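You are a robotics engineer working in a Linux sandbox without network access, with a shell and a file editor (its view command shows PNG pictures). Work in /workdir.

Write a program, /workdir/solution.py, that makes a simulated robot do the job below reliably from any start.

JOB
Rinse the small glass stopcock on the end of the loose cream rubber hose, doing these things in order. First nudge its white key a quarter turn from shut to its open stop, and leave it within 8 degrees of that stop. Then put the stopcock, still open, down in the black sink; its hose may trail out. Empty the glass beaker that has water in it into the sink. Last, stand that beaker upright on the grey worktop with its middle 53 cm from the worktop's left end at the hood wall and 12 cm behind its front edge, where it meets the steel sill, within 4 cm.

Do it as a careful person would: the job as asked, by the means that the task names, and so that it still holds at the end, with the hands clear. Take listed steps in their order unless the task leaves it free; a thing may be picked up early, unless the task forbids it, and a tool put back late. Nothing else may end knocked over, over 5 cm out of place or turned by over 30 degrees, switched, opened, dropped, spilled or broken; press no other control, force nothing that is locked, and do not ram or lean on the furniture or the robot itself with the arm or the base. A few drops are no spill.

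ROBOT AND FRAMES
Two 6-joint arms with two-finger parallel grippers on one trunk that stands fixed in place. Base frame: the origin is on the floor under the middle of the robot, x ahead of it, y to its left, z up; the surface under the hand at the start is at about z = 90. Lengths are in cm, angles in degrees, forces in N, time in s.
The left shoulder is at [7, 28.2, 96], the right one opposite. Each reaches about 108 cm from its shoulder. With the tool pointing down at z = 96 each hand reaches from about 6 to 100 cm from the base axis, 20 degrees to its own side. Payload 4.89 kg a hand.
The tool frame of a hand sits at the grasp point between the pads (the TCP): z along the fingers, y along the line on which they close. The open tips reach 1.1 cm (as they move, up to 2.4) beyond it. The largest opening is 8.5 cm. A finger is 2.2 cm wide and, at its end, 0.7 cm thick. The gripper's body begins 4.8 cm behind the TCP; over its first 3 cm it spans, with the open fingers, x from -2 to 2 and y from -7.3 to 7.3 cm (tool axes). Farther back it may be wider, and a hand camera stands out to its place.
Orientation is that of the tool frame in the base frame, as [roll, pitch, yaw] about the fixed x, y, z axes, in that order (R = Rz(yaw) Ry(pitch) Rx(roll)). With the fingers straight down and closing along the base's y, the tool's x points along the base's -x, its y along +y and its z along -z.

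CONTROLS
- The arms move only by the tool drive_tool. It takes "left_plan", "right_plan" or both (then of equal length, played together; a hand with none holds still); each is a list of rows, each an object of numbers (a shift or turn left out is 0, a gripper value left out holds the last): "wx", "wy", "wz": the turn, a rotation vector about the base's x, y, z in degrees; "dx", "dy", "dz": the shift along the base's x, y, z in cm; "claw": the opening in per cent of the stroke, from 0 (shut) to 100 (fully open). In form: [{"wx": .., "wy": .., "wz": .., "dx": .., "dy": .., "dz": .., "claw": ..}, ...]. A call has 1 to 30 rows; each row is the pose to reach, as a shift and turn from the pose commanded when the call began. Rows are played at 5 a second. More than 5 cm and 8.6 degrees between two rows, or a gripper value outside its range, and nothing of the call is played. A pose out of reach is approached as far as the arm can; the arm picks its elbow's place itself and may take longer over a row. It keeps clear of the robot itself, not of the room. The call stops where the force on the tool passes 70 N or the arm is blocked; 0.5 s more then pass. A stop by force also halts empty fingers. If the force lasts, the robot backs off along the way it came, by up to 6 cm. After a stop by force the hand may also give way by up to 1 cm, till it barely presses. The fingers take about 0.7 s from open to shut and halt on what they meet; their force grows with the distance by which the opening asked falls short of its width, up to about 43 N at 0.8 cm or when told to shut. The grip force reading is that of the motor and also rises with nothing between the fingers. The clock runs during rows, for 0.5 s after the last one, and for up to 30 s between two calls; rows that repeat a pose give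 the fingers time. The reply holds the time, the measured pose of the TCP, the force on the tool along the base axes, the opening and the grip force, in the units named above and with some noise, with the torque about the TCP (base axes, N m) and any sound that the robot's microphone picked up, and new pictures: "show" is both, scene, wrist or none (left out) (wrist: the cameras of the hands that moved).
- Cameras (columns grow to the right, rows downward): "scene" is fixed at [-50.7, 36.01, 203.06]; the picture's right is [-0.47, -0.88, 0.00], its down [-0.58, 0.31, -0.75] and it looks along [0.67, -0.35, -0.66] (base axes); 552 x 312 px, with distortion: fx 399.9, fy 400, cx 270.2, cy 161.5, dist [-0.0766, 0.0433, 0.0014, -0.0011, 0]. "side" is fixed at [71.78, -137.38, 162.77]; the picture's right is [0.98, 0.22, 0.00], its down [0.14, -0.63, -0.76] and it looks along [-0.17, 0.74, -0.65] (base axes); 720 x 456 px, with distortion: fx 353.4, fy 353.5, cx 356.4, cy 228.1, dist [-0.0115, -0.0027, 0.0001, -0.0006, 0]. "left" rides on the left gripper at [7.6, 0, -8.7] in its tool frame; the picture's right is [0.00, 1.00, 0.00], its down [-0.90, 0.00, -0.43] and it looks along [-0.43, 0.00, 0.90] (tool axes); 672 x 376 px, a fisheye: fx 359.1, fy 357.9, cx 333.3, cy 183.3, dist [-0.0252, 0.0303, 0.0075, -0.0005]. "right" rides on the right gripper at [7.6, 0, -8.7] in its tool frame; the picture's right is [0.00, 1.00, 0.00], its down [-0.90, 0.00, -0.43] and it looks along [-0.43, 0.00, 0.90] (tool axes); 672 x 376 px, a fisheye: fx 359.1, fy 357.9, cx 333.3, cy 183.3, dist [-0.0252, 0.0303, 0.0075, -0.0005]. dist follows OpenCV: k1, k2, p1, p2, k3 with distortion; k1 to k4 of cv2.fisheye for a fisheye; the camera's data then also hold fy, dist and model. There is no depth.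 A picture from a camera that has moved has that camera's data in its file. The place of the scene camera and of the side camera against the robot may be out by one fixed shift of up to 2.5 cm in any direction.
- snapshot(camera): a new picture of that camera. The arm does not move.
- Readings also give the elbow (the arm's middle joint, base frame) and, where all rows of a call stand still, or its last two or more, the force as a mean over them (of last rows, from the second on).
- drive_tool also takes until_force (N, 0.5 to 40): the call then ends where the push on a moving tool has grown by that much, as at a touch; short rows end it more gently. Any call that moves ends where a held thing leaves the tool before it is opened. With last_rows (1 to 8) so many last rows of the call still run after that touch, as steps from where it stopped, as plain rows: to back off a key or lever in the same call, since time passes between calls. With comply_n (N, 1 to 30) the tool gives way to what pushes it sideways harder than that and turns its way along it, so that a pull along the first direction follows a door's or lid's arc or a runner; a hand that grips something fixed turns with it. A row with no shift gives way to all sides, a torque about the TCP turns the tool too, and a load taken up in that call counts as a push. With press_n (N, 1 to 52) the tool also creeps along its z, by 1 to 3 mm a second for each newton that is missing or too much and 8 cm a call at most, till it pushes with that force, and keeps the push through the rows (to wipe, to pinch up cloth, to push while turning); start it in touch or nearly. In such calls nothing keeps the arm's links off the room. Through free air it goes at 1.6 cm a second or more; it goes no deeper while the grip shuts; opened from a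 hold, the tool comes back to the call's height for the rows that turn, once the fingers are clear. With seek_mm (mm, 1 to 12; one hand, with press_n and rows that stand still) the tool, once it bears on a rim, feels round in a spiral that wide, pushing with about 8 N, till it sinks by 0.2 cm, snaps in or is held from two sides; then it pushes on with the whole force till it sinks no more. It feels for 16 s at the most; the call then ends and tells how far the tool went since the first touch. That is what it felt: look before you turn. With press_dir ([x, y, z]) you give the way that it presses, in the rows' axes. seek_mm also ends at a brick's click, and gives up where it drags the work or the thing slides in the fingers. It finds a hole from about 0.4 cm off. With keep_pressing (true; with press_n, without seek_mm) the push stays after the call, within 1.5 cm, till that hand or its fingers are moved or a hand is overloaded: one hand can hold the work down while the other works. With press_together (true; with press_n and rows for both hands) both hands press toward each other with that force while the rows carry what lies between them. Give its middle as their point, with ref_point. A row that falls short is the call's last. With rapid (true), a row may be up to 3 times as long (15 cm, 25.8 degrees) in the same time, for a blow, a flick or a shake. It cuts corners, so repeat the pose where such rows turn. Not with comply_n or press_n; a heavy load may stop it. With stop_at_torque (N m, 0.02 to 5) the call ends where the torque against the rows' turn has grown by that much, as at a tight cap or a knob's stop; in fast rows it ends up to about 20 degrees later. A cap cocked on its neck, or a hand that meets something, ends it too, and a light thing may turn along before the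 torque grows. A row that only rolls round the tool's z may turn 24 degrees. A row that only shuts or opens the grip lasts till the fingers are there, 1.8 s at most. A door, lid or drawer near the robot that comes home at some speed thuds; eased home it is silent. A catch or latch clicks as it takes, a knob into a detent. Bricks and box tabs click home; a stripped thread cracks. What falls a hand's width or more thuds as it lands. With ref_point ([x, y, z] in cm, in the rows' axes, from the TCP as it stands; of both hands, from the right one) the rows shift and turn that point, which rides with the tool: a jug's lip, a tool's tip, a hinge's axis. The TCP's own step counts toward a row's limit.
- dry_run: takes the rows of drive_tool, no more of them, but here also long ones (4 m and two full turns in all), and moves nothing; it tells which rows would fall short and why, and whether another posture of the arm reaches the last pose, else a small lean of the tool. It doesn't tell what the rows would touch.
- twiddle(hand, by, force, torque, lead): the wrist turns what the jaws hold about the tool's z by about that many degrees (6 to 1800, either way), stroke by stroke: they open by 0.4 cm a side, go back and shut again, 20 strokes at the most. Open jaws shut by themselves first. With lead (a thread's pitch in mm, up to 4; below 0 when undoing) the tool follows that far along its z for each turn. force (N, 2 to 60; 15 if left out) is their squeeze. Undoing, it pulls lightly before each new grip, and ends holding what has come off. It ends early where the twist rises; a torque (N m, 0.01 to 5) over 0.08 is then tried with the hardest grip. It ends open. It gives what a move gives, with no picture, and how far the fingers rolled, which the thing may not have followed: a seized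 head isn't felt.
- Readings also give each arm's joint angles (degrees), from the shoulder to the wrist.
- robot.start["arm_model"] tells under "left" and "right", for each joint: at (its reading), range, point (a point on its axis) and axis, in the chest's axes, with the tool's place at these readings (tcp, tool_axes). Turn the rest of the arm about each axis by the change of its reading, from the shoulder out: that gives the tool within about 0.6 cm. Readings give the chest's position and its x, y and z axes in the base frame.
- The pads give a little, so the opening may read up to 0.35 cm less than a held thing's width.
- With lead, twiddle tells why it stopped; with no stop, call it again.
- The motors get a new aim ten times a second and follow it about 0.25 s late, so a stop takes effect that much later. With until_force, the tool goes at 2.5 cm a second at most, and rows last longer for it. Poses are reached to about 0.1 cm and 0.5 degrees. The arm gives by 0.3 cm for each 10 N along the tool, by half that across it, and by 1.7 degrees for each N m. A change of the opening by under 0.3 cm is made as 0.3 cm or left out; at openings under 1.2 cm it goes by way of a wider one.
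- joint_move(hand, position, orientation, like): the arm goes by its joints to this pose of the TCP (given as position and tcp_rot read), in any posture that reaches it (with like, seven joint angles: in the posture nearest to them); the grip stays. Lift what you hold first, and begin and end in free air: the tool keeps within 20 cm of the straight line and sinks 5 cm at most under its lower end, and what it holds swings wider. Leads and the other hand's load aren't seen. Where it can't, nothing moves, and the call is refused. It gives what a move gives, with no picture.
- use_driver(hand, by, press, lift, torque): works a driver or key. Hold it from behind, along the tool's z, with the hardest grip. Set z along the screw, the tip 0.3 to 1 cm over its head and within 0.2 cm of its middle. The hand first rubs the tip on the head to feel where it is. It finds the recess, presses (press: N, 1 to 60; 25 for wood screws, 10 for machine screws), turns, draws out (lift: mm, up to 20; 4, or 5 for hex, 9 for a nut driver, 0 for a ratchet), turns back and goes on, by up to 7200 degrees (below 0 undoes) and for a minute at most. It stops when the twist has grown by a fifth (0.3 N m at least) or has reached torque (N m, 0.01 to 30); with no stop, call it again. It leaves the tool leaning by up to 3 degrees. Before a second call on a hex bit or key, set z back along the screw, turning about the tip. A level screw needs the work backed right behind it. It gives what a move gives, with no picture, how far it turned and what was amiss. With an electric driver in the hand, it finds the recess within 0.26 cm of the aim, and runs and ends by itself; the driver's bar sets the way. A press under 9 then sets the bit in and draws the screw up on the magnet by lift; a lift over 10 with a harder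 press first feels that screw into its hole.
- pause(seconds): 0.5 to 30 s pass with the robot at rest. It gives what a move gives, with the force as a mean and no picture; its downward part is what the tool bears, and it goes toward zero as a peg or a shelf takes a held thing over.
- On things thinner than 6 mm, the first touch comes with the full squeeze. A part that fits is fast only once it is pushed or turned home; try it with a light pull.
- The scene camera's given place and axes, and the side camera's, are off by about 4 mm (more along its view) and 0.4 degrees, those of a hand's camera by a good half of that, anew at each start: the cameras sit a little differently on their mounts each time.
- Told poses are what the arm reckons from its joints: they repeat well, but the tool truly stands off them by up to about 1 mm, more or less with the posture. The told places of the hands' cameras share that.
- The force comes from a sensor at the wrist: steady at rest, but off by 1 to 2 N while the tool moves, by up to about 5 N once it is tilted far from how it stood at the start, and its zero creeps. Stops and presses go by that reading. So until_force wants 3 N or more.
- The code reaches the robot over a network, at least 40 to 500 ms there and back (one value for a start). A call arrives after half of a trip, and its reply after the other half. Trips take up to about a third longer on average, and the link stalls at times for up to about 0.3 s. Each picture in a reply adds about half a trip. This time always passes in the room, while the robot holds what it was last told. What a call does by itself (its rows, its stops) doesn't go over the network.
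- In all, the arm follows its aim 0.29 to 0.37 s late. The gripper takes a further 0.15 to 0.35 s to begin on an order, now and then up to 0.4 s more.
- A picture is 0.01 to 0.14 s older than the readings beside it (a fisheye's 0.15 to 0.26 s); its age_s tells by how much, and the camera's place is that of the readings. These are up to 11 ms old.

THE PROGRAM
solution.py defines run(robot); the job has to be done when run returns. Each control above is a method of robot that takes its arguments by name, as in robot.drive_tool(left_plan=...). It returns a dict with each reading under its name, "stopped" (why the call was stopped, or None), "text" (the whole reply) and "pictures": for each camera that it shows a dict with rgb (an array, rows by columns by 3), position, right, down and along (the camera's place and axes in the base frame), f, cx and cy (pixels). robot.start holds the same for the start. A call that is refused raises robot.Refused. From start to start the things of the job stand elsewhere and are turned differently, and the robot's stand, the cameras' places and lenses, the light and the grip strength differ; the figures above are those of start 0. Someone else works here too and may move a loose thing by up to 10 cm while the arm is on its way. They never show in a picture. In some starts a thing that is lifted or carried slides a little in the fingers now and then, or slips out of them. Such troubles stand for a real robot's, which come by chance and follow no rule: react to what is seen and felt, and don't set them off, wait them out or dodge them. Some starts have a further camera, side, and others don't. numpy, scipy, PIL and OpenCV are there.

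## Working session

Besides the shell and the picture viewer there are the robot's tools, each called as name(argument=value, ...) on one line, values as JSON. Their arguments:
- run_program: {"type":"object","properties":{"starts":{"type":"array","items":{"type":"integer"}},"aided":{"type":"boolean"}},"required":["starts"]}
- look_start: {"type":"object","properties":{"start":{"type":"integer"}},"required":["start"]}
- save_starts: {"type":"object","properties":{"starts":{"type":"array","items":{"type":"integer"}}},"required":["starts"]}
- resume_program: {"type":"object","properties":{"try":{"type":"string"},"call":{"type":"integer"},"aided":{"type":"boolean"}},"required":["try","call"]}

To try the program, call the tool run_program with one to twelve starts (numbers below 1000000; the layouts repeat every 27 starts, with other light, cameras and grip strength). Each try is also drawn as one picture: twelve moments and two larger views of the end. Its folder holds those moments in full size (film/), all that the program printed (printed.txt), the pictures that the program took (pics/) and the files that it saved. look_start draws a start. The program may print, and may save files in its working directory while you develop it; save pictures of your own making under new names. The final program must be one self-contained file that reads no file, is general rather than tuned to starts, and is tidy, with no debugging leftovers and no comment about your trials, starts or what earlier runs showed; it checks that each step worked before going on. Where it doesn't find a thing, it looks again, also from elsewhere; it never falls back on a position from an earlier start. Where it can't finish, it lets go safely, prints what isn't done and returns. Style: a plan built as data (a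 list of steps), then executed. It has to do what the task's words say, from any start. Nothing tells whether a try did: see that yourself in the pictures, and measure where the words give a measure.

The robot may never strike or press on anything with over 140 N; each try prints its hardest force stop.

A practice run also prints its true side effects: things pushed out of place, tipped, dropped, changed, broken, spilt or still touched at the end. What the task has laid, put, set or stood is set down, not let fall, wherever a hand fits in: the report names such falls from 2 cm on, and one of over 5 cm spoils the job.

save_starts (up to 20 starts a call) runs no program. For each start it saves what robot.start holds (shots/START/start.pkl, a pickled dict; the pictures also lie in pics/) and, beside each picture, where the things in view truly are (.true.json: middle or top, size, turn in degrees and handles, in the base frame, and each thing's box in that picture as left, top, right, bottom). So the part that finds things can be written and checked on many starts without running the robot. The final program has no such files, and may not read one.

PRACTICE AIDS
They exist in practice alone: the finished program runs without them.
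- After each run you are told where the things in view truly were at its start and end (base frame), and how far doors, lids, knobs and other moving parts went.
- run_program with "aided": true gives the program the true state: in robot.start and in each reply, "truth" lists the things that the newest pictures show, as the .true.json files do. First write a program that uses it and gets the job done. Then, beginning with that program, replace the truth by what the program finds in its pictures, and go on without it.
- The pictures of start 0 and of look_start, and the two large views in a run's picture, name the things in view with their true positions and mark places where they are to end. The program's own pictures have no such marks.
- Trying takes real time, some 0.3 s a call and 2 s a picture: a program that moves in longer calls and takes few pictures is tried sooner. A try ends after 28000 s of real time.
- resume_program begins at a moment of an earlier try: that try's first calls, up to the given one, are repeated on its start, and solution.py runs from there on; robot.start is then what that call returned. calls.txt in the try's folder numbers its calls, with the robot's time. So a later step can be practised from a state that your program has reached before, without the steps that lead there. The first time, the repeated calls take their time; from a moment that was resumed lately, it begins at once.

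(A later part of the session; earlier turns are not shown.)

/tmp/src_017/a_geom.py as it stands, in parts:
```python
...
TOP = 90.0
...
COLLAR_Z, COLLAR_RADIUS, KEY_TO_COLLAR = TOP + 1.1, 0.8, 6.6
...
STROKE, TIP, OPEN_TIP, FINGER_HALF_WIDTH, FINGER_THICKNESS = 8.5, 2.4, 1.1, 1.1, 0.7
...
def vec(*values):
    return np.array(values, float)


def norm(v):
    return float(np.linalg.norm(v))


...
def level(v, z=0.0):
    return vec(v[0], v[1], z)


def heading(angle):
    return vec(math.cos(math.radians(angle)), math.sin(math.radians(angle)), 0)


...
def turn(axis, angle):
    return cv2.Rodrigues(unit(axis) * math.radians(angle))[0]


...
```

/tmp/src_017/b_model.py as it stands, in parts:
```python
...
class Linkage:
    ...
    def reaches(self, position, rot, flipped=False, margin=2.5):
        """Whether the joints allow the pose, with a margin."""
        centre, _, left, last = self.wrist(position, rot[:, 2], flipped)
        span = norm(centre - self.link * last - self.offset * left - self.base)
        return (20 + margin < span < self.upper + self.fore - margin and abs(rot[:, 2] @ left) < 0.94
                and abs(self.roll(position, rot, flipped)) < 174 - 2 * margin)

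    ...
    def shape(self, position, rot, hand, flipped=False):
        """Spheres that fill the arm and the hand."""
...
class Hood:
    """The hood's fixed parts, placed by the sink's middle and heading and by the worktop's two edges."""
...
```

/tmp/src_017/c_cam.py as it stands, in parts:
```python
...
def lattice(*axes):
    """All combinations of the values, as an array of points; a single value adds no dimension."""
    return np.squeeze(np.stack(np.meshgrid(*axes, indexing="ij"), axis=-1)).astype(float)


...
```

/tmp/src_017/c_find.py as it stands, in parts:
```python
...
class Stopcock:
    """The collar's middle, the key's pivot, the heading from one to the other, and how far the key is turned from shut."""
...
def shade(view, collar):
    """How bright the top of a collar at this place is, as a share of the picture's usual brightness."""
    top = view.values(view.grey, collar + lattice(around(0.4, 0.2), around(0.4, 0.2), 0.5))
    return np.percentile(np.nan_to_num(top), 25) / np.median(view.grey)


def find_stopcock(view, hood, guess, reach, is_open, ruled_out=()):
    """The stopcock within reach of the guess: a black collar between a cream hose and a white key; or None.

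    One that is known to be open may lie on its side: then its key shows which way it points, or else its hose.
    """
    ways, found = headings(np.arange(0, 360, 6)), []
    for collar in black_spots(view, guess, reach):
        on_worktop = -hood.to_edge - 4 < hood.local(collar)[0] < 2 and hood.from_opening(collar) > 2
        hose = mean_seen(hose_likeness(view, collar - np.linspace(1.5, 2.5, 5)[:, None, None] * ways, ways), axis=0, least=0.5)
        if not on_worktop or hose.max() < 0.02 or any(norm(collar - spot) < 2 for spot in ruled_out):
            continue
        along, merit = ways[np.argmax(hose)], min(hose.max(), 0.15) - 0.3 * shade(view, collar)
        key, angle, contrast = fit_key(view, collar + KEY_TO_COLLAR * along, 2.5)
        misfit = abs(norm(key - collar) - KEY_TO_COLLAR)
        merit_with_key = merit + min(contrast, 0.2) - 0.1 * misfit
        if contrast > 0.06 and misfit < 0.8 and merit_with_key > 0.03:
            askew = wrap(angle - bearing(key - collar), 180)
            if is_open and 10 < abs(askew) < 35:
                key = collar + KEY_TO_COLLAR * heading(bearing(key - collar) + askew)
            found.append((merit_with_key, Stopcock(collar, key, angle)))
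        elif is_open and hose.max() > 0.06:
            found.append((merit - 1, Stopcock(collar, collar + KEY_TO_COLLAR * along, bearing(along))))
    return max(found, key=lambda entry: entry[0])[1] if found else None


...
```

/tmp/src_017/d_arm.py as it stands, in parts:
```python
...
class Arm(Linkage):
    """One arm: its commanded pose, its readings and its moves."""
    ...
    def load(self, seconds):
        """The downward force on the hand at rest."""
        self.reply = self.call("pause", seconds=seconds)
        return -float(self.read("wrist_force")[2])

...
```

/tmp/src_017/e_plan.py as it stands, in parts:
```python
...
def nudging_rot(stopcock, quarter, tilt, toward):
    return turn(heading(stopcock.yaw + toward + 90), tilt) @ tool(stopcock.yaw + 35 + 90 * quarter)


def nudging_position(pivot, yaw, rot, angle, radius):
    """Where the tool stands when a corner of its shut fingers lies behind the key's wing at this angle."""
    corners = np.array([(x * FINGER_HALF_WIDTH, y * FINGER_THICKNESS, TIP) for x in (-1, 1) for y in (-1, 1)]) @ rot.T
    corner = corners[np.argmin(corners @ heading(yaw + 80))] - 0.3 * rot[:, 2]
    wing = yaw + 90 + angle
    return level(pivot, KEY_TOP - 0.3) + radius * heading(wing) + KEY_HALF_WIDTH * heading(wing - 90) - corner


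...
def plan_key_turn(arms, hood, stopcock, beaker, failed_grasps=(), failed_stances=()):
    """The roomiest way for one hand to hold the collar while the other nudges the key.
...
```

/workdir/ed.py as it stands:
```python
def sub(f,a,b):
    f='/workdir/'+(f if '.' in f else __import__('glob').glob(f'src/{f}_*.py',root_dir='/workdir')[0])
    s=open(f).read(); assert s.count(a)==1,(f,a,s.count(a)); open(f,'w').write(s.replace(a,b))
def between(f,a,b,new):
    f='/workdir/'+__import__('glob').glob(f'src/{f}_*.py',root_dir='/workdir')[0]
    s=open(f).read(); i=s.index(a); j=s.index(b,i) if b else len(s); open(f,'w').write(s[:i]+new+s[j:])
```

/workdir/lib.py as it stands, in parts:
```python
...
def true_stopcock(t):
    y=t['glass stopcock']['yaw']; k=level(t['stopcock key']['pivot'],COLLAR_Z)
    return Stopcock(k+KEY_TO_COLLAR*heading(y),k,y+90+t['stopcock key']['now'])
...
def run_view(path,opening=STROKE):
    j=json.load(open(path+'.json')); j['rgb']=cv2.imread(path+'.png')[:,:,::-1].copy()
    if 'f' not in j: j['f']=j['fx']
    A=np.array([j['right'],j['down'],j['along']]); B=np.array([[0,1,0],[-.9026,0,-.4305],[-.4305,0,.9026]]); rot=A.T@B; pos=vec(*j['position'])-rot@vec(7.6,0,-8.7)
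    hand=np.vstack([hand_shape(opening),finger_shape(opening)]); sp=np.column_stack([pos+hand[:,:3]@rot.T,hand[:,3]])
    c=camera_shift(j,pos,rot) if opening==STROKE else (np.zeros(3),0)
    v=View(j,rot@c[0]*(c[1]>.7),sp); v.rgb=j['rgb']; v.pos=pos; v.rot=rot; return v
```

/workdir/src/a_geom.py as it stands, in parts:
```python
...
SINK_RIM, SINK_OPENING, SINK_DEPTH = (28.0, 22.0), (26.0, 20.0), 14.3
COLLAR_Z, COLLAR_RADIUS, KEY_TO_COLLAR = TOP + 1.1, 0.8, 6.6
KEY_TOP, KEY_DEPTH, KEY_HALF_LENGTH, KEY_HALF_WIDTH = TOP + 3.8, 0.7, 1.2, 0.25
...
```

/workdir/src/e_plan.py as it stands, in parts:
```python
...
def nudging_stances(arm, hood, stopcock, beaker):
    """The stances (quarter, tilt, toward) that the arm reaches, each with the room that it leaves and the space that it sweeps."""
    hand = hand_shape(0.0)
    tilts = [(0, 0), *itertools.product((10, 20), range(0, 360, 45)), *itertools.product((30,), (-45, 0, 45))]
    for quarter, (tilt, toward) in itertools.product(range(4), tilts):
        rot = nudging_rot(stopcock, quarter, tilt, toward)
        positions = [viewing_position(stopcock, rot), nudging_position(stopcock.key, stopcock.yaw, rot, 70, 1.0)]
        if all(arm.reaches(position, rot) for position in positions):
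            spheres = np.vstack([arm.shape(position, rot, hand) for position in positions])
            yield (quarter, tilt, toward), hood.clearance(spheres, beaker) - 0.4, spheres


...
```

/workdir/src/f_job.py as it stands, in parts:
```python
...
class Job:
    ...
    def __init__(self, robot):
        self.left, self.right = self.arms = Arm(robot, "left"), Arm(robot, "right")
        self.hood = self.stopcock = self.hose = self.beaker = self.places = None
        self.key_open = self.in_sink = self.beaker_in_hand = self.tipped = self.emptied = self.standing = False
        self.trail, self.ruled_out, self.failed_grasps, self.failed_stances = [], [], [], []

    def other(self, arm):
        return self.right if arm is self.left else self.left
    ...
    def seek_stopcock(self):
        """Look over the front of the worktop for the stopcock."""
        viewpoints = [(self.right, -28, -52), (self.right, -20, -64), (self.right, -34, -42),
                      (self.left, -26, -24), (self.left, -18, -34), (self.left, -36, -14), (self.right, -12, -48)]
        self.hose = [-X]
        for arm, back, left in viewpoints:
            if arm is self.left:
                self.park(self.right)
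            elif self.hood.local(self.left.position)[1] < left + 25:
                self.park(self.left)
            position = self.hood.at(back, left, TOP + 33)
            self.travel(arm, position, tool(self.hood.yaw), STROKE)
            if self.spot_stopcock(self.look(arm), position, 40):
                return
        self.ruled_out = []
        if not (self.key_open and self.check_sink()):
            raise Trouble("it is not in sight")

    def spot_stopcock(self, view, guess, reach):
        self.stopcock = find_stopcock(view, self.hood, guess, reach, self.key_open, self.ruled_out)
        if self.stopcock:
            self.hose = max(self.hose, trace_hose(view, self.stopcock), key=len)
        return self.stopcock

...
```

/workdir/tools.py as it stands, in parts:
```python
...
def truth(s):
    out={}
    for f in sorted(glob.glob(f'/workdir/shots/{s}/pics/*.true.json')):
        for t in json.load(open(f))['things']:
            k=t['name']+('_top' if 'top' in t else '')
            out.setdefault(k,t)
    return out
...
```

```bash
cd /workdir; python - <<'E'
from lib import *
sc=Stopcock(vec(-6.6,0,COLLAR_Z),vec(0,0,COLLAR_Z),90)
print(sc.yaw,sc.turned)
g=lattice(np.linspace(-1.1,1.1,23),np.linspace(-.7,.7,15),np.linspace(TIP-2.5,TIP,26)).reshape(-1,3)
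tilts = [(0, 0), *itertools.product((10, 20), range(0, 360, 45)), *itertools.product((30,), (-45, 0, 45))]
for q in (0,1):
  for tilt,toward in tilts:
    rot=nudging_rot(sc,q,tilt,toward); out=[]
    for radius,beyond in((1.0,0),(1.0,.45),(.8,0)):
        res=[9,9,9,9]
        for ang in (np.linspace(-6,90,13) if not beyond else [90]):
            p=nudging_position(sc.key,sc.yaw,rot,ang,0.7+(radius-.7)*(max(ang,0)/90)**2)+beyond*heading(-90)*.4
            P=p+g@rot.T
            bulb=(np.linalg.norm(P-sc.key,axis=1)-1.1).min()
            cyl=np.hypot(np.maximum(np.hypot(P[:,0],P[:,1])-1.1,0),np.maximum(P[:,2]-92.2,0)).min()
            m=P[:,2]<93.1
            stem=(np.hypot(P[m,0],P[m,1])-.45).min() if m.any() else 9
            # key bar other than at contact: how deep the finger is inside the bar beyond nominal
            L=(P-sc.key)@turn(Z,90+ang); m=(P[:,2]<93.8)&(P[:,2]>93.1)
            d=np.max(abs(L[m,:2])-(1.2,.25),axis=1); i=d.argmin()
            res=[min(res[0],bulb),min(res[1],cyl),min(res[2],stem),min(res[3],d.min())]
        out.append(np.round(res,2))
        if not beyond and radius==1: last=L[m][i,0]
    print(q,tilt,toward,*out,'contact r at 90',round(last,2))
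E
```

```text
0.0 0.0
0 0 0 [ 1.13  1.    9.   -0.2 ] [ 1.09  1.    9.   -0.18] [ 1.1  1.   9.  -0.2] contact r at 90 1.0
0 10 0 [ 1.04  0.78  0.37 -0.25] [ 0.98  0.75  0.22 -0.18] [ 1.02  0.79  0.29 -0.25] contact r at 90 0.95
0 10 45 [ 0.99  0.72  0.32 -0.23] [ 0.93  0.69  0.17 -0.19] [ 0.98  0.74  0.21 -0.23] contact r at 90 1.04
0 10 90 [ 1.05  0.83  0.38 -0.24] [ 1.   0.8  0.2 -0.2] [ 1.03  0.83  0.38 -0.24] contact r at 90 1.0
0 10 135 [ 1.12  0.89  0.75 -0.23] [ 1.1   0.92  0.85 -0.22] [ 1.11  0.89  0.75 -0.23] contact r at 90 0.96
0 10 180 [ 1.14  0.95  1.14 -0.25] [ 1.17  0.97  1.4  -0.18] [ 1.13  0.95  1.14 -0.25] contact r at 90 1.05
0 10 225 [ 1.15  1.    9.   -0.22] [ 1.19  1.    9.   -0.19] [ 1.15  1.    9.   -0.22] contact r at 90 1.04
0 10 270 [ 1.15  1.    9.   -0.24] [ 1.17  1.    9.   -0.2 ] [ 1.15  1.    9.   -0.24] contact r at 90 1.0
0 10 315 [ 1.14  0.96  9.   -0.23] [ 1.09  0.95  9.   -0.22] [ 1.11  0.96  9.   -0.23] contact r at 90 0.96
0 20 0 [ 0.92  0.56  0.39 -0.25] [ 0.83  0.5   0.25 -0.18] [ 0.91  0.57  0.29 -0.25] contact r at 90 0.9
0 20 45 [ 0.79  0.41  0.3  -0.24] [ 0.7   0.34  0.15 -0.2 ] [ 0.8   0.44  0.19 -0.24] contact r at 90 1.07
0 20 90 [ 0.94  0.63  0.22 -0.25] [ 0.88  0.57  0.07 -0.23] [ 0.94  0.63  0.12 -0.25] contact r at 90 1.0
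0 20 135 [ 1.09  0.74  0.48 -0.24] [ 1.11  0.8   0.56 -0.25] [ 1.09  0.74  0.48 -0.24] contact r at 90 0.93
0 20 180 [ 1.15  0.89  0.79 -0.25] [ 1.2   0.93  0.98 -0.18] [ 1.14  0.89  0.79 -0.25] contact r at 90 1.1
0 20 225 [ 1.18  1.02  9.   -0.24] [ 1.22  1.02  9.   -0.18] [ 1.16  1.02  9.   -0.24] contact r at 90 1.07
0 20 270 [ 1.18  1.02  9.   -0.24] [ 1.23  1.02  9.   -0.2 ] [ 1.18  1.02  9.   -0.24] contact r at 90 1.0
0 20 315 [ 1.16  0.93  1.13 -0.24] [ 1.1   0.92  0.97 -0.25] [ 1.12  0.94  1.21 -0.24] contact r at 90 0.93
0 30 -45 [ 1.18  0.92  0.93 -0.24] [ 1.11  0.9   0.76 -0.25] [ 1.14  0.92  0.98 -0.24] contact r at 90 0.89
0 30 0 [ 0.79  0.36  0.41 -0.24] [ 0.68  0.27  0.26 -0.18] [ 0.79  0.38  0.31 -0.24] contact r at 90 1.15
0 30 45 [ 0.52  0.08  0.28 -0.24] [ 0.41  0.01  0.13 -0.2 ] [ 0.55  0.12  0.17 -0.24] contact r at 90 1.11
1 0 0 [ 1.13  1.    9.   -0.2 ] [ 1.09  1.    9.   -0.18] [ 1.1  1.   9.  -0.2] contact r at 90 1.0
1 10 0 [ 1.04  0.81  0.37 -0.25] [ 0.98  0.81  0.22 -0.18] [ 1.02  0.81  0.29 -0.25] contact r at 90 0.95
1 10 45 [ 0.99  0.76  0.32 -0.23] [ 0.93  0.76  0.17 -0.19] [ 0.98  0.76  0.21 -0.23] contact r at 90 1.04
1 10 90 [ 1.05  0.83  0.38 -0.24] [ 1.   0.8  0.2 -0.2] [ 1.03  0.83  0.38 -0.24] contact r at 90 1.0
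1 10 135 [ 1.12  0.89  0.75 -0.23] [ 1.1   0.92  0.85 -0.22] [ 1.11  0.89  0.75 -0.23] contact r at 90 0.96
1 10 180 [ 1.14  0.95  1.14 -0.25] [ 1.17  0.97  1.4  -0.18] [ 1.13  0.95  1.14 -0.25] contact r at 90 1.05
1 10 225 [ 1.15  1.    9.   -0.22] [ 1.19  1.    9.   -0.19] [ 1.15  1.    9.   -0.22] contact r at 90 1.04
1 10 270 [ 1.15  1.    9.   -0.24] [ 1.17  1.    9.   -0.2 ] [ 1.15  1.    9.   -0.24] contact r at 90 1.0
1 10 315 [ 1.14  0.96  9.   -0.23] [ 1.09  0.96  9.   -0.22] [ 1.11  0.96  9.   -0.23] contact r at 90 0.96
1 20 0 [ 0.92  0.63  0.39 -0.25] [ 0.83  0.63  0.25 -0.18] [ 0.91  0.63  0.29 -0.25] contact r at 90 0.9
1 20 45 [ 0.79  0.53  0.3  -0.24] [ 0.71  0.52  0.15 -0.2 ] [ 0.8   0.53  0.19 -0.24] contact r at 90 1.07
1 20 90 [ 0.94  0.63  0.22 -0.25] [ 0.88  0.58  0.07 -0.23] [ 0.94  0.63  0.12 -0.25] contact r at 90 1.0
1 20 135 [ 1.09  0.74  0.48 -0.24] [ 1.11  0.8   0.56 -0.25] [ 1.09  0.74  0.48 -0.24] contact r at 90 0.93
1 20 180 [ 1.15  0.89  0.79 -0.25] [ 1.2   0.93  0.98 -0.18] [ 1.14  0.89  0.79 -0.25] contact r at 90 1.1
1 20 225 [ 1.18  1.02  9.   -0.24] [ 1.22  1.02  9.   -0.18] [ 1.16  1.02  9.   -0.24] contact r at 90 1.07
1 20 270 [ 1.18  1.02  9.   -0.24] [ 1.23  1.02  9.   -0.2 ] [ 1.18  1.02  9.   -0.24] contact r at 90 1.0
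1 20 315 [ 1.16  0.94  9.   -0.24] [ 1.1   0.93  9.   -0.25] [ 1.12  0.94  9.   -0.24] contact r at 90 0.93
1 30 -45 [ 1.18  0.92  9.   -0.24] [ 1.11  0.92  9.   -0.25] [ 1.14  0.92  9.   -0.24] contact r at 90 0.89
1 30 0 [ 0.79  0.47  0.41 -0.24] [ 0.7   0.47  0.26 -0.18] [ 0.79  0.47  0.31 -0.24] contact r at 90 1.15
1 30 45 [ 0.57  0.32  0.28 -0.24] [ 0.49  0.31  0.13 -0.2 ] [ 0.57  0.32  0.17 -0.24] contact r at 90 1.11
```

```bash
cd /workdir; cat > plans.py <<'E'
from lib import *
import multiprocessing as mp
def one(s):
    st=load(s); rb=types.SimpleNamespace(start=st); arms=[Arm(rb,h) for h in ('left','right')]
    t=truth(s); T=true_stopcock(t); h=Hood(vec(*t['cup sink_top']['top']),0,33,15)
    bk=[v for k,v in t.items() if 'beaker' in k]
    b=min((vec(*v['centre']) for v in bk if v['size'][2]>10),key=lambda c:c[0])
    r=plan_key_turn(arms,h,T,level(b,TOP))
    return s,round(r[0],2),r[1] and r[1].name,r[2],r[4]
with mp.Pool(2) as P:
    for r in P.map(one,range(27)): print(*r)
E
python - < plans.py
```

```text
0 0.52 left (15, -20, True) (1, 30, -45)
1 2.0 left (5, 20, True) (0, 30, 45)
2 2.0 right (30, 0, False) (2, 10, 0)
3 2.0 right (30, 0, False) (2, 10, 0)
4 2.0 left (25, -10, False) (2, 10, 0)
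5 2.0 right (30, 0, False) (2, 10, 0)
6 2.0 right (30, 0, False) (2, 10, 0)
7 1.56 left (40, 10, False) (1, 10, 0)
8 1.63 right (30, -10, True) (2, 20, 0)
9 2.0 left (30, 0, False) (2, 10, 0)
10 2.0 left (35, 0, False) (2, 20, 270)
11 2.0 left (30, 0, False) (2, 10, 0)
12 2.0 left (25, 10, False) (2, 10, 0)
13 2.0 left (20, 10, True) (2, 30, 45)
14 2.0 left (30, 0, False) (2, 10, 45)
15 1.82 right (15, -20, False) (1, 20, 315)
16 1.08 left (40, 0, True) (2, 10, 45)
17 1.95 right (30, 0, False) (2, 10, 315)
18 1.21 right (5, -10, False) (0, 30, 0)
19 0.64 left (10, -20, False) (1, 20, 0)
20 2.0 left (30, 0, False) (2, 10, 0)
21 2.0 right (30, 0, False) (2, 10, 0)
22 2.0 left (30, 0, False) (2, 10, 0)
23 2.0 left (30, 0, False) (2, 10, 315)
24 2.0 right (30, 0, False) (2, 10, 0)
25 1.19 left (20, -10, False) (2, 10, 0)
26 2.0 left (30, 0, False) (2, 10, 0)
```

```bash
cd /workdir; python - <<'E'
from ed import *
sub('e','''        if all(arm.reaches(position, rot) for position in positions):
            spheres = np.vstack([arm.shape(position, rot, hand) for position in positions])''','''        lowest = positions[1][2] - abs(rot[2]) @ (FINGER_HALF_WIDTH, FINGER_THICKNESS, TIP)
        if lowest > BARREL_TOP + 0.3 and all(arm.reaches(position, rot) for position in positions):
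            spheres = np.vstack([arm.shape(position, rot, hand) for position in positions])''')
sub('a','''COLLAR_Z, COLLAR_RADIUS, KEY_TO_COLLAR = TOP + 1.1, 0.8, 6.6''','''COLLAR_Z, COLLAR_RADIUS, KEY_TO_COLLAR, BARREL_TOP = TOP + 1.1, 0.8, 6.6, TOP + 2.2''')
E
python - < plans.py | awk '$1==0||$1==1||$1==13||$1==18||$1==19||$1==8'
python - <<'E'
from lib import *
sc=Stopcock(vec(-6.6,0,COLLAR_Z),vec(0,0,COLLAR_Z),90)
for q in (0,1):
  for tilt,toward in ((20,0),(20,45),(20,90),(30,-45),(30,0),(30,45)):
    rot=nudging_rot(sc,q,tilt,toward); p=nudging_position(sc.key,sc.yaw,rot,70,1.0)
    print(q,tilt,toward,round(p[2]-abs(rot[2])@(1.1,.7,TIP),2))
E
```

```text
0 0.52 left (15, -20, True) (1, 30, -45)
1 0.91 left (15, 20, True) (1, 20, 45)
8 1.63 right (30, -10, True) (2, 20, 0)
13 1.02 right (10, -10, False) (2, 20, 0)
18 0.92 right (5, -10, False) (1, 30, -45)
19 0.64 left (10, -20, False) (1, 20, 0)
0 20 0 92.6
0 20 45 92.39
0 20 90 92.39
0 30 -45 93.05
0 30 0 92.34
0 30 45 92.04
1 20 0 92.83
1 20 45 92.62
1 20 90 92.33
1 30 -45 93.12
1 30 0 92.67
1 30 45 92.36
```

```bash
cd /workdir; python - <<'E'
from ed import *
sub('e','lowest > BARREL_TOP + 0.3','lowest > BARREL_TOP')
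E
python - < plans.py | awk '$1==0||$1==1||$1==13||$1==18||$1==19||$1==8'; for r in 015_start271 016_start297 017_start288 017_start316; do echo $r; cat runs/$r/printed.txt; done; ls runs | tr '\n' ' '
```

```text
0 0.52 left (15, -20, True) (1, 30, -45)
1 1.79 left (10, 20, True) (1, 30, 45)
8 1.63 right (30, -10, True) (2, 20, 0)
13 1.95 right (25, -10, True) (2, 30, 0)
18 1.21 right (5, -10, False) (0, 30, 0)
19 0.64 left (10, -20, False) (1, 20, 0)
015_start271
Done.
016_start297
Done.
017_start288
Done.
017_start316
Done.
003_start20 004_start20 005_start0 005_start18 005_start20 006_start0 007_start0 009_start36 009_start47 010_start100 010_start106 010_start107 010_start81 010_start82 010_start87 010_start92 010_start96 010_start98 010_start99 011_start108 011_start110 011_start111 011_start112 011_start113 011_start115 011_start116 011_start118 011_start125 011_start127 012_start138 012_start139 012_start140 012_start142 012_start143 012_start147 012_start148 012_start149 012_start151 012_start152 012_start154 012_start156 013_start162 013_start163 013_start178 013_start180 013_start181 013_start184 013_start185 013_start186 013_start208 014_start218 014_start220 014_start225 014_start226 014_start234 014_start236 014_start242 015_start270 015_start271 015_start272 015_start273 015_start274 015_start275 015_start276 015_start277 015_start278 016_start279 016_start280 016_start281 016_start282 016_start285 016_start286 016_start289 016_start297 016_start305 017_start283 017_start284 017_start287 017_start288 017_start290 017_start291 017_start292 017_start293 017_start316 
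```

```bash
cd /workdir; python - <<'E'
from ed import *
c='src/c_find.py'
sub(c,'''def find_stopcock(view, hood, guess, reach, is_open, ruled_out=()):
    """The stopcock within reach of the guess: a black collar between a cream hose and a white key; or None.

''','''def find_stopcock(view, hood, guess, reach, is_open, least=0.05, ruled_out=()):
    """The stopcock within reach of the guess: a black collar between a cream hose and a white key; or None.

    A clear likeness has a merit of about 0.2; one under least is passed over.
''')
sub(c,"hose.max() < 0.02 or any","hose.max() < 0.01 or any")
sub(c,"min(hose.max(), 0.15) - 0.3 * shade(view, collar)","0.27 + 1.5 * min(hose.max(), 0.13) - 0.8 * shade(view, collar)")
sub(c,"merit + min(contrast, 0.2) - 0.1 * misfit","merit + 0.3 * min(contrast, 0.2) - 0.2 * misfit")
sub(c,"merit_with_key > 0.03","merit_with_key > least")
sub('f','''        self.trail, self.ruled_out, self.failed_grasps, self.failed_stances = [], [], [], []
''','''        self.trail, self.ruled_out, self.failed_grasps, self.failed_stances = [], [], [], []
        self.least_merit = 0.03
''')
sub('f','''        """Look over the front of the worktop for the stopcock."""''','''        """Look over the front of the worktop for the stopcock; after a search in vain, a fainter likeness will do."""''')
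sub('f','''        self.ruled_out = []
        if not (self.key_open''','''        self.ruled_out, self.least_merit = [], max(self.least_merit - 0.06, -0.09)
        if not (self.key_open''')
sub('f',"self.key_open, self.ruled_out)","self.key_open, self.least_merit, self.ruled_out)")
E
python - <<'E'
from lib import *
t=truth(22); T=true_stopcock(t); h=Hood(vec(*t['cup sink_top']['top']),0,33,15)
print(T.collar,T.key)
for f in sorted(glob.glob('runs/017_start292/pics/*.png'))[5:20]:
    v=run_view(f[:-4]); out=[]
    for least in(.03,-.03,-.09):
        r=find_stopcock(v,h,v.pos,40,False,least); out.append(None if r is None else round(norm(r.collar-T.collar),2))
    print(f,v.pos.round(),out)
E
```

```text
[ 40.60904507 -22.84541731  91.1       ] [ 47.2 -22.5  91.1]
runs/017_start292/pics/007_right.png [ 44. -19. 123.] [None, 0.11, 0.11]
runs/017_start292/pics/010_right.png [ 52. -31. 123.] [None, None, None]
runs/017_start292/pics/014_right.png [ 38.  -9. 123.] [None, 0.14, 0.14]
runs/017_start292/pics/019_left.png [ 46.   9. 123.] [0.73, 0.73, 0.73]
runs/017_start292/pics/023_left.png [ 54.  -1. 123.] [None, None, None]
runs/017_start292/pics/027_left.png [ 37.  19. 123.] [None, None, None]
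runs/017_start292/pics/030_right.png [ 60. -15. 123.] [None, None, None]
runs/017_start292/pics/034_right.png [ 44. -19. 123.] [None, 0.09, 0.09]
runs/017_start292/pics/038_right.png [ 52. -31. 123.] [None, None, None]
runs/017_start292/pics/042_right.png [ 38.  -9. 123.] [None, 0.16, 0.16]
runs/017_start292/pics/047_left.png [ 46.   9. 123.] [0.72, 0.72, 0.72]
runs/017_start292/pics/051_left.png [ 54.  -1. 123.] [None, None, None]
runs/017_start292/pics/054_left.png [ 37.  19. 123.] [None, None, None]
runs/017_start292/pics/058_right.png [ 60. -15. 123.] [None, None, None]
runs/017_start292/pics/062_right.png [ 44. -19. 123.] [0.12, 0.12, 0.12]
```

View /workdir/runs/017_start292/pics/007_right.png

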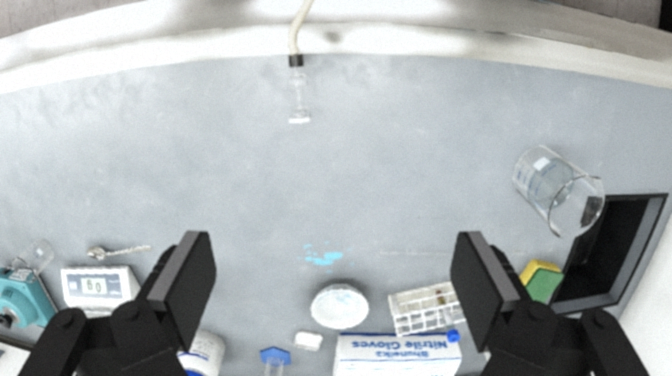

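```bash
cd /workdir; cat src/[a-g]_*.py > solution.py; (python - < reg_sc.py > /tmp/reg_sc.txt 2>&1 &) ; timeout 500 python - < mock.py 2>&1 | tail -32; sleep 45; cat /tmp/reg_sc.txt | tail -30
```

```text
Done.
11 t 168 cpu 4 {} 
Done.
12 t 166 cpu 4 {} 
Done.
13 t 171 cpu 4 {} 
Done.
14 t 169 cpu 4 {} 
Done.
15 t 180 cpu 4 {} 
Done.
16 t 174 cpu 4 {'grasp_collar.travel': 0.9, 'lay_stopcock.grasp_collar': 0.9, 'lay_stopcock.carry': 0.9} 
Done.
17 t 188 cpu 4 {} 
Done.
18 t 184 cpu 4 {} 
Done.
19 t 176 cpu 4 {'open_key.grasp_collar': 0.6, 'open_key.let_go_of_stopcock': 0.6} 
Done.
20 t 178 cpu 4 {} 
Done.
21 t 190 cpu 4 {} 
Done.
22 t 187 cpu 4 {} 
Done.
23 t 182 cpu 4 {} 
Done.
24 t 178 cpu 4 {} 
Done.
25 t 182 cpu 4 {} 
Done.
26 t 180 cpu 4 {} 
MISS runs/011_start118/snap_06_close_look.pkl right [ 40. -50. 120.]
MISS runs/011_start127/snap_05_close_look.pkl right [ 45. -55. 120.]
runs/011_start127/snap_06_close_look.pkl [ 0.   15.96  0.05 -0.19  0.07 -0.21  3.17]
MISS runs/011_start127/snap_07_close_look.pkl right [ 45. -55. 120.]
MISS runs/011_start127/snap_10_close_look.pkl right [ 45. -55. 120.]
MISS runs/011_start127/snap_13_close_look.pkl right [ 45. -55. 120.]
MISS runs/011_start127/snap_16_close_look.pkl right [ 45. -55. 120.]
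MISS runs/011_start127/snap_19_close_look.pkl right [ 45. -55. 120.]
MISS runs/011_start127/snap_22_close_look.pkl right [ 45. -55. 120.]
runs/012_start138/snap_04_close_look.pkl [ 0.   15.97 -0.08  0.16 -0.3   0.19  0.76]
runs/012_start140/snap_04_close_look.pkl [ 0.   15.97  0.39 -0.03  0.16 -0.06  0.23]
MISS runs/012_start142/snap_02_seek_stopcock.pkl right [ 40.  -9. 123.]
runs/012_start142/snap_09_close_look.pkl [ 0.   16.69 -0.1  -0.14 -0.22 -0.2   0.54]
runs/012_start154/snap_04_close_look.pkl [ 0.   16.63  0.33 -0.14  0.23 -0.06  0.28]
runs/013_start181/snap_08_close_look.pkl [ 0.   16.79 -0.16  0.22 -0.21  0.17  0.46]
runs/013_start184/snap_04_close_look.pkl [ 0.000e+00  1.598e+01  5.500e-01  1.200e-01  1.000e-02 -1.000e-02
  2.300e-01]
runs/013_start184/snap_09_close_look.pkl [ 0.   16.71 -0.19 -0.54  0.12 -0.17 -3.1 ]
runs/013_start186/snap_04_close_look.pkl [ 0.   15.98 -0.03 -0.32 -0.26 -0.3  -0.19]
runs/013_start208/snap_04_close_look.pkl [ 0.   15.94  0.16 -0.09  0.25 -0.2   1.95]
runs/014_start220/snap_04_close_look.pkl [ 0.   15.96 -0.07 -0.13 -0.22 -0.11 -0.17]
runs/014_start225/snap_04_close_look.pkl [ 0.   15.97 -0.08  0.15 -0.25  0.04 -0.07]
runs/014_start225/snap_08_close_look.pkl [ 0.   15.97 -0.18  0.16 -0.25 -0.    1.61]
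runs/014_start225/snap_09_close_look.pkl [ 0.000e+00  1.597e+01 -7.000e-02  4.000e-02 -2.700e-01 -1.000e-02
  5.700e-01]
MISS runs/014_start226/snap_02_seek_stopcock.pkl right [ 40. -14. 123.]
runs/014_start226/snap_10_close_look.pkl [ 0.   16.79  0.1   0.26 -0.04  0.24  0.16]
far 70 mean [ 0.13 -0.11  0.01 -0.07  0.19] sd [0.13 0.21 0.14 0.17 1.82] max [0.41 0.48 0.32 0.39 5.56]
close 147 mean [ 0.05  0.03 -0.05  0.01  0.26] sd [0.11 0.12 0.11 0.1  1.24] max [0.55 0.54 0.45 0.3  7.2 ]
other 46 mean [ 0.03 -0.01  0.02 -0.09  1.22] sd [0.21 0.33 0.24 0.28 3.61] max [0.62 0.78 0.44 0.58 8.94]
```

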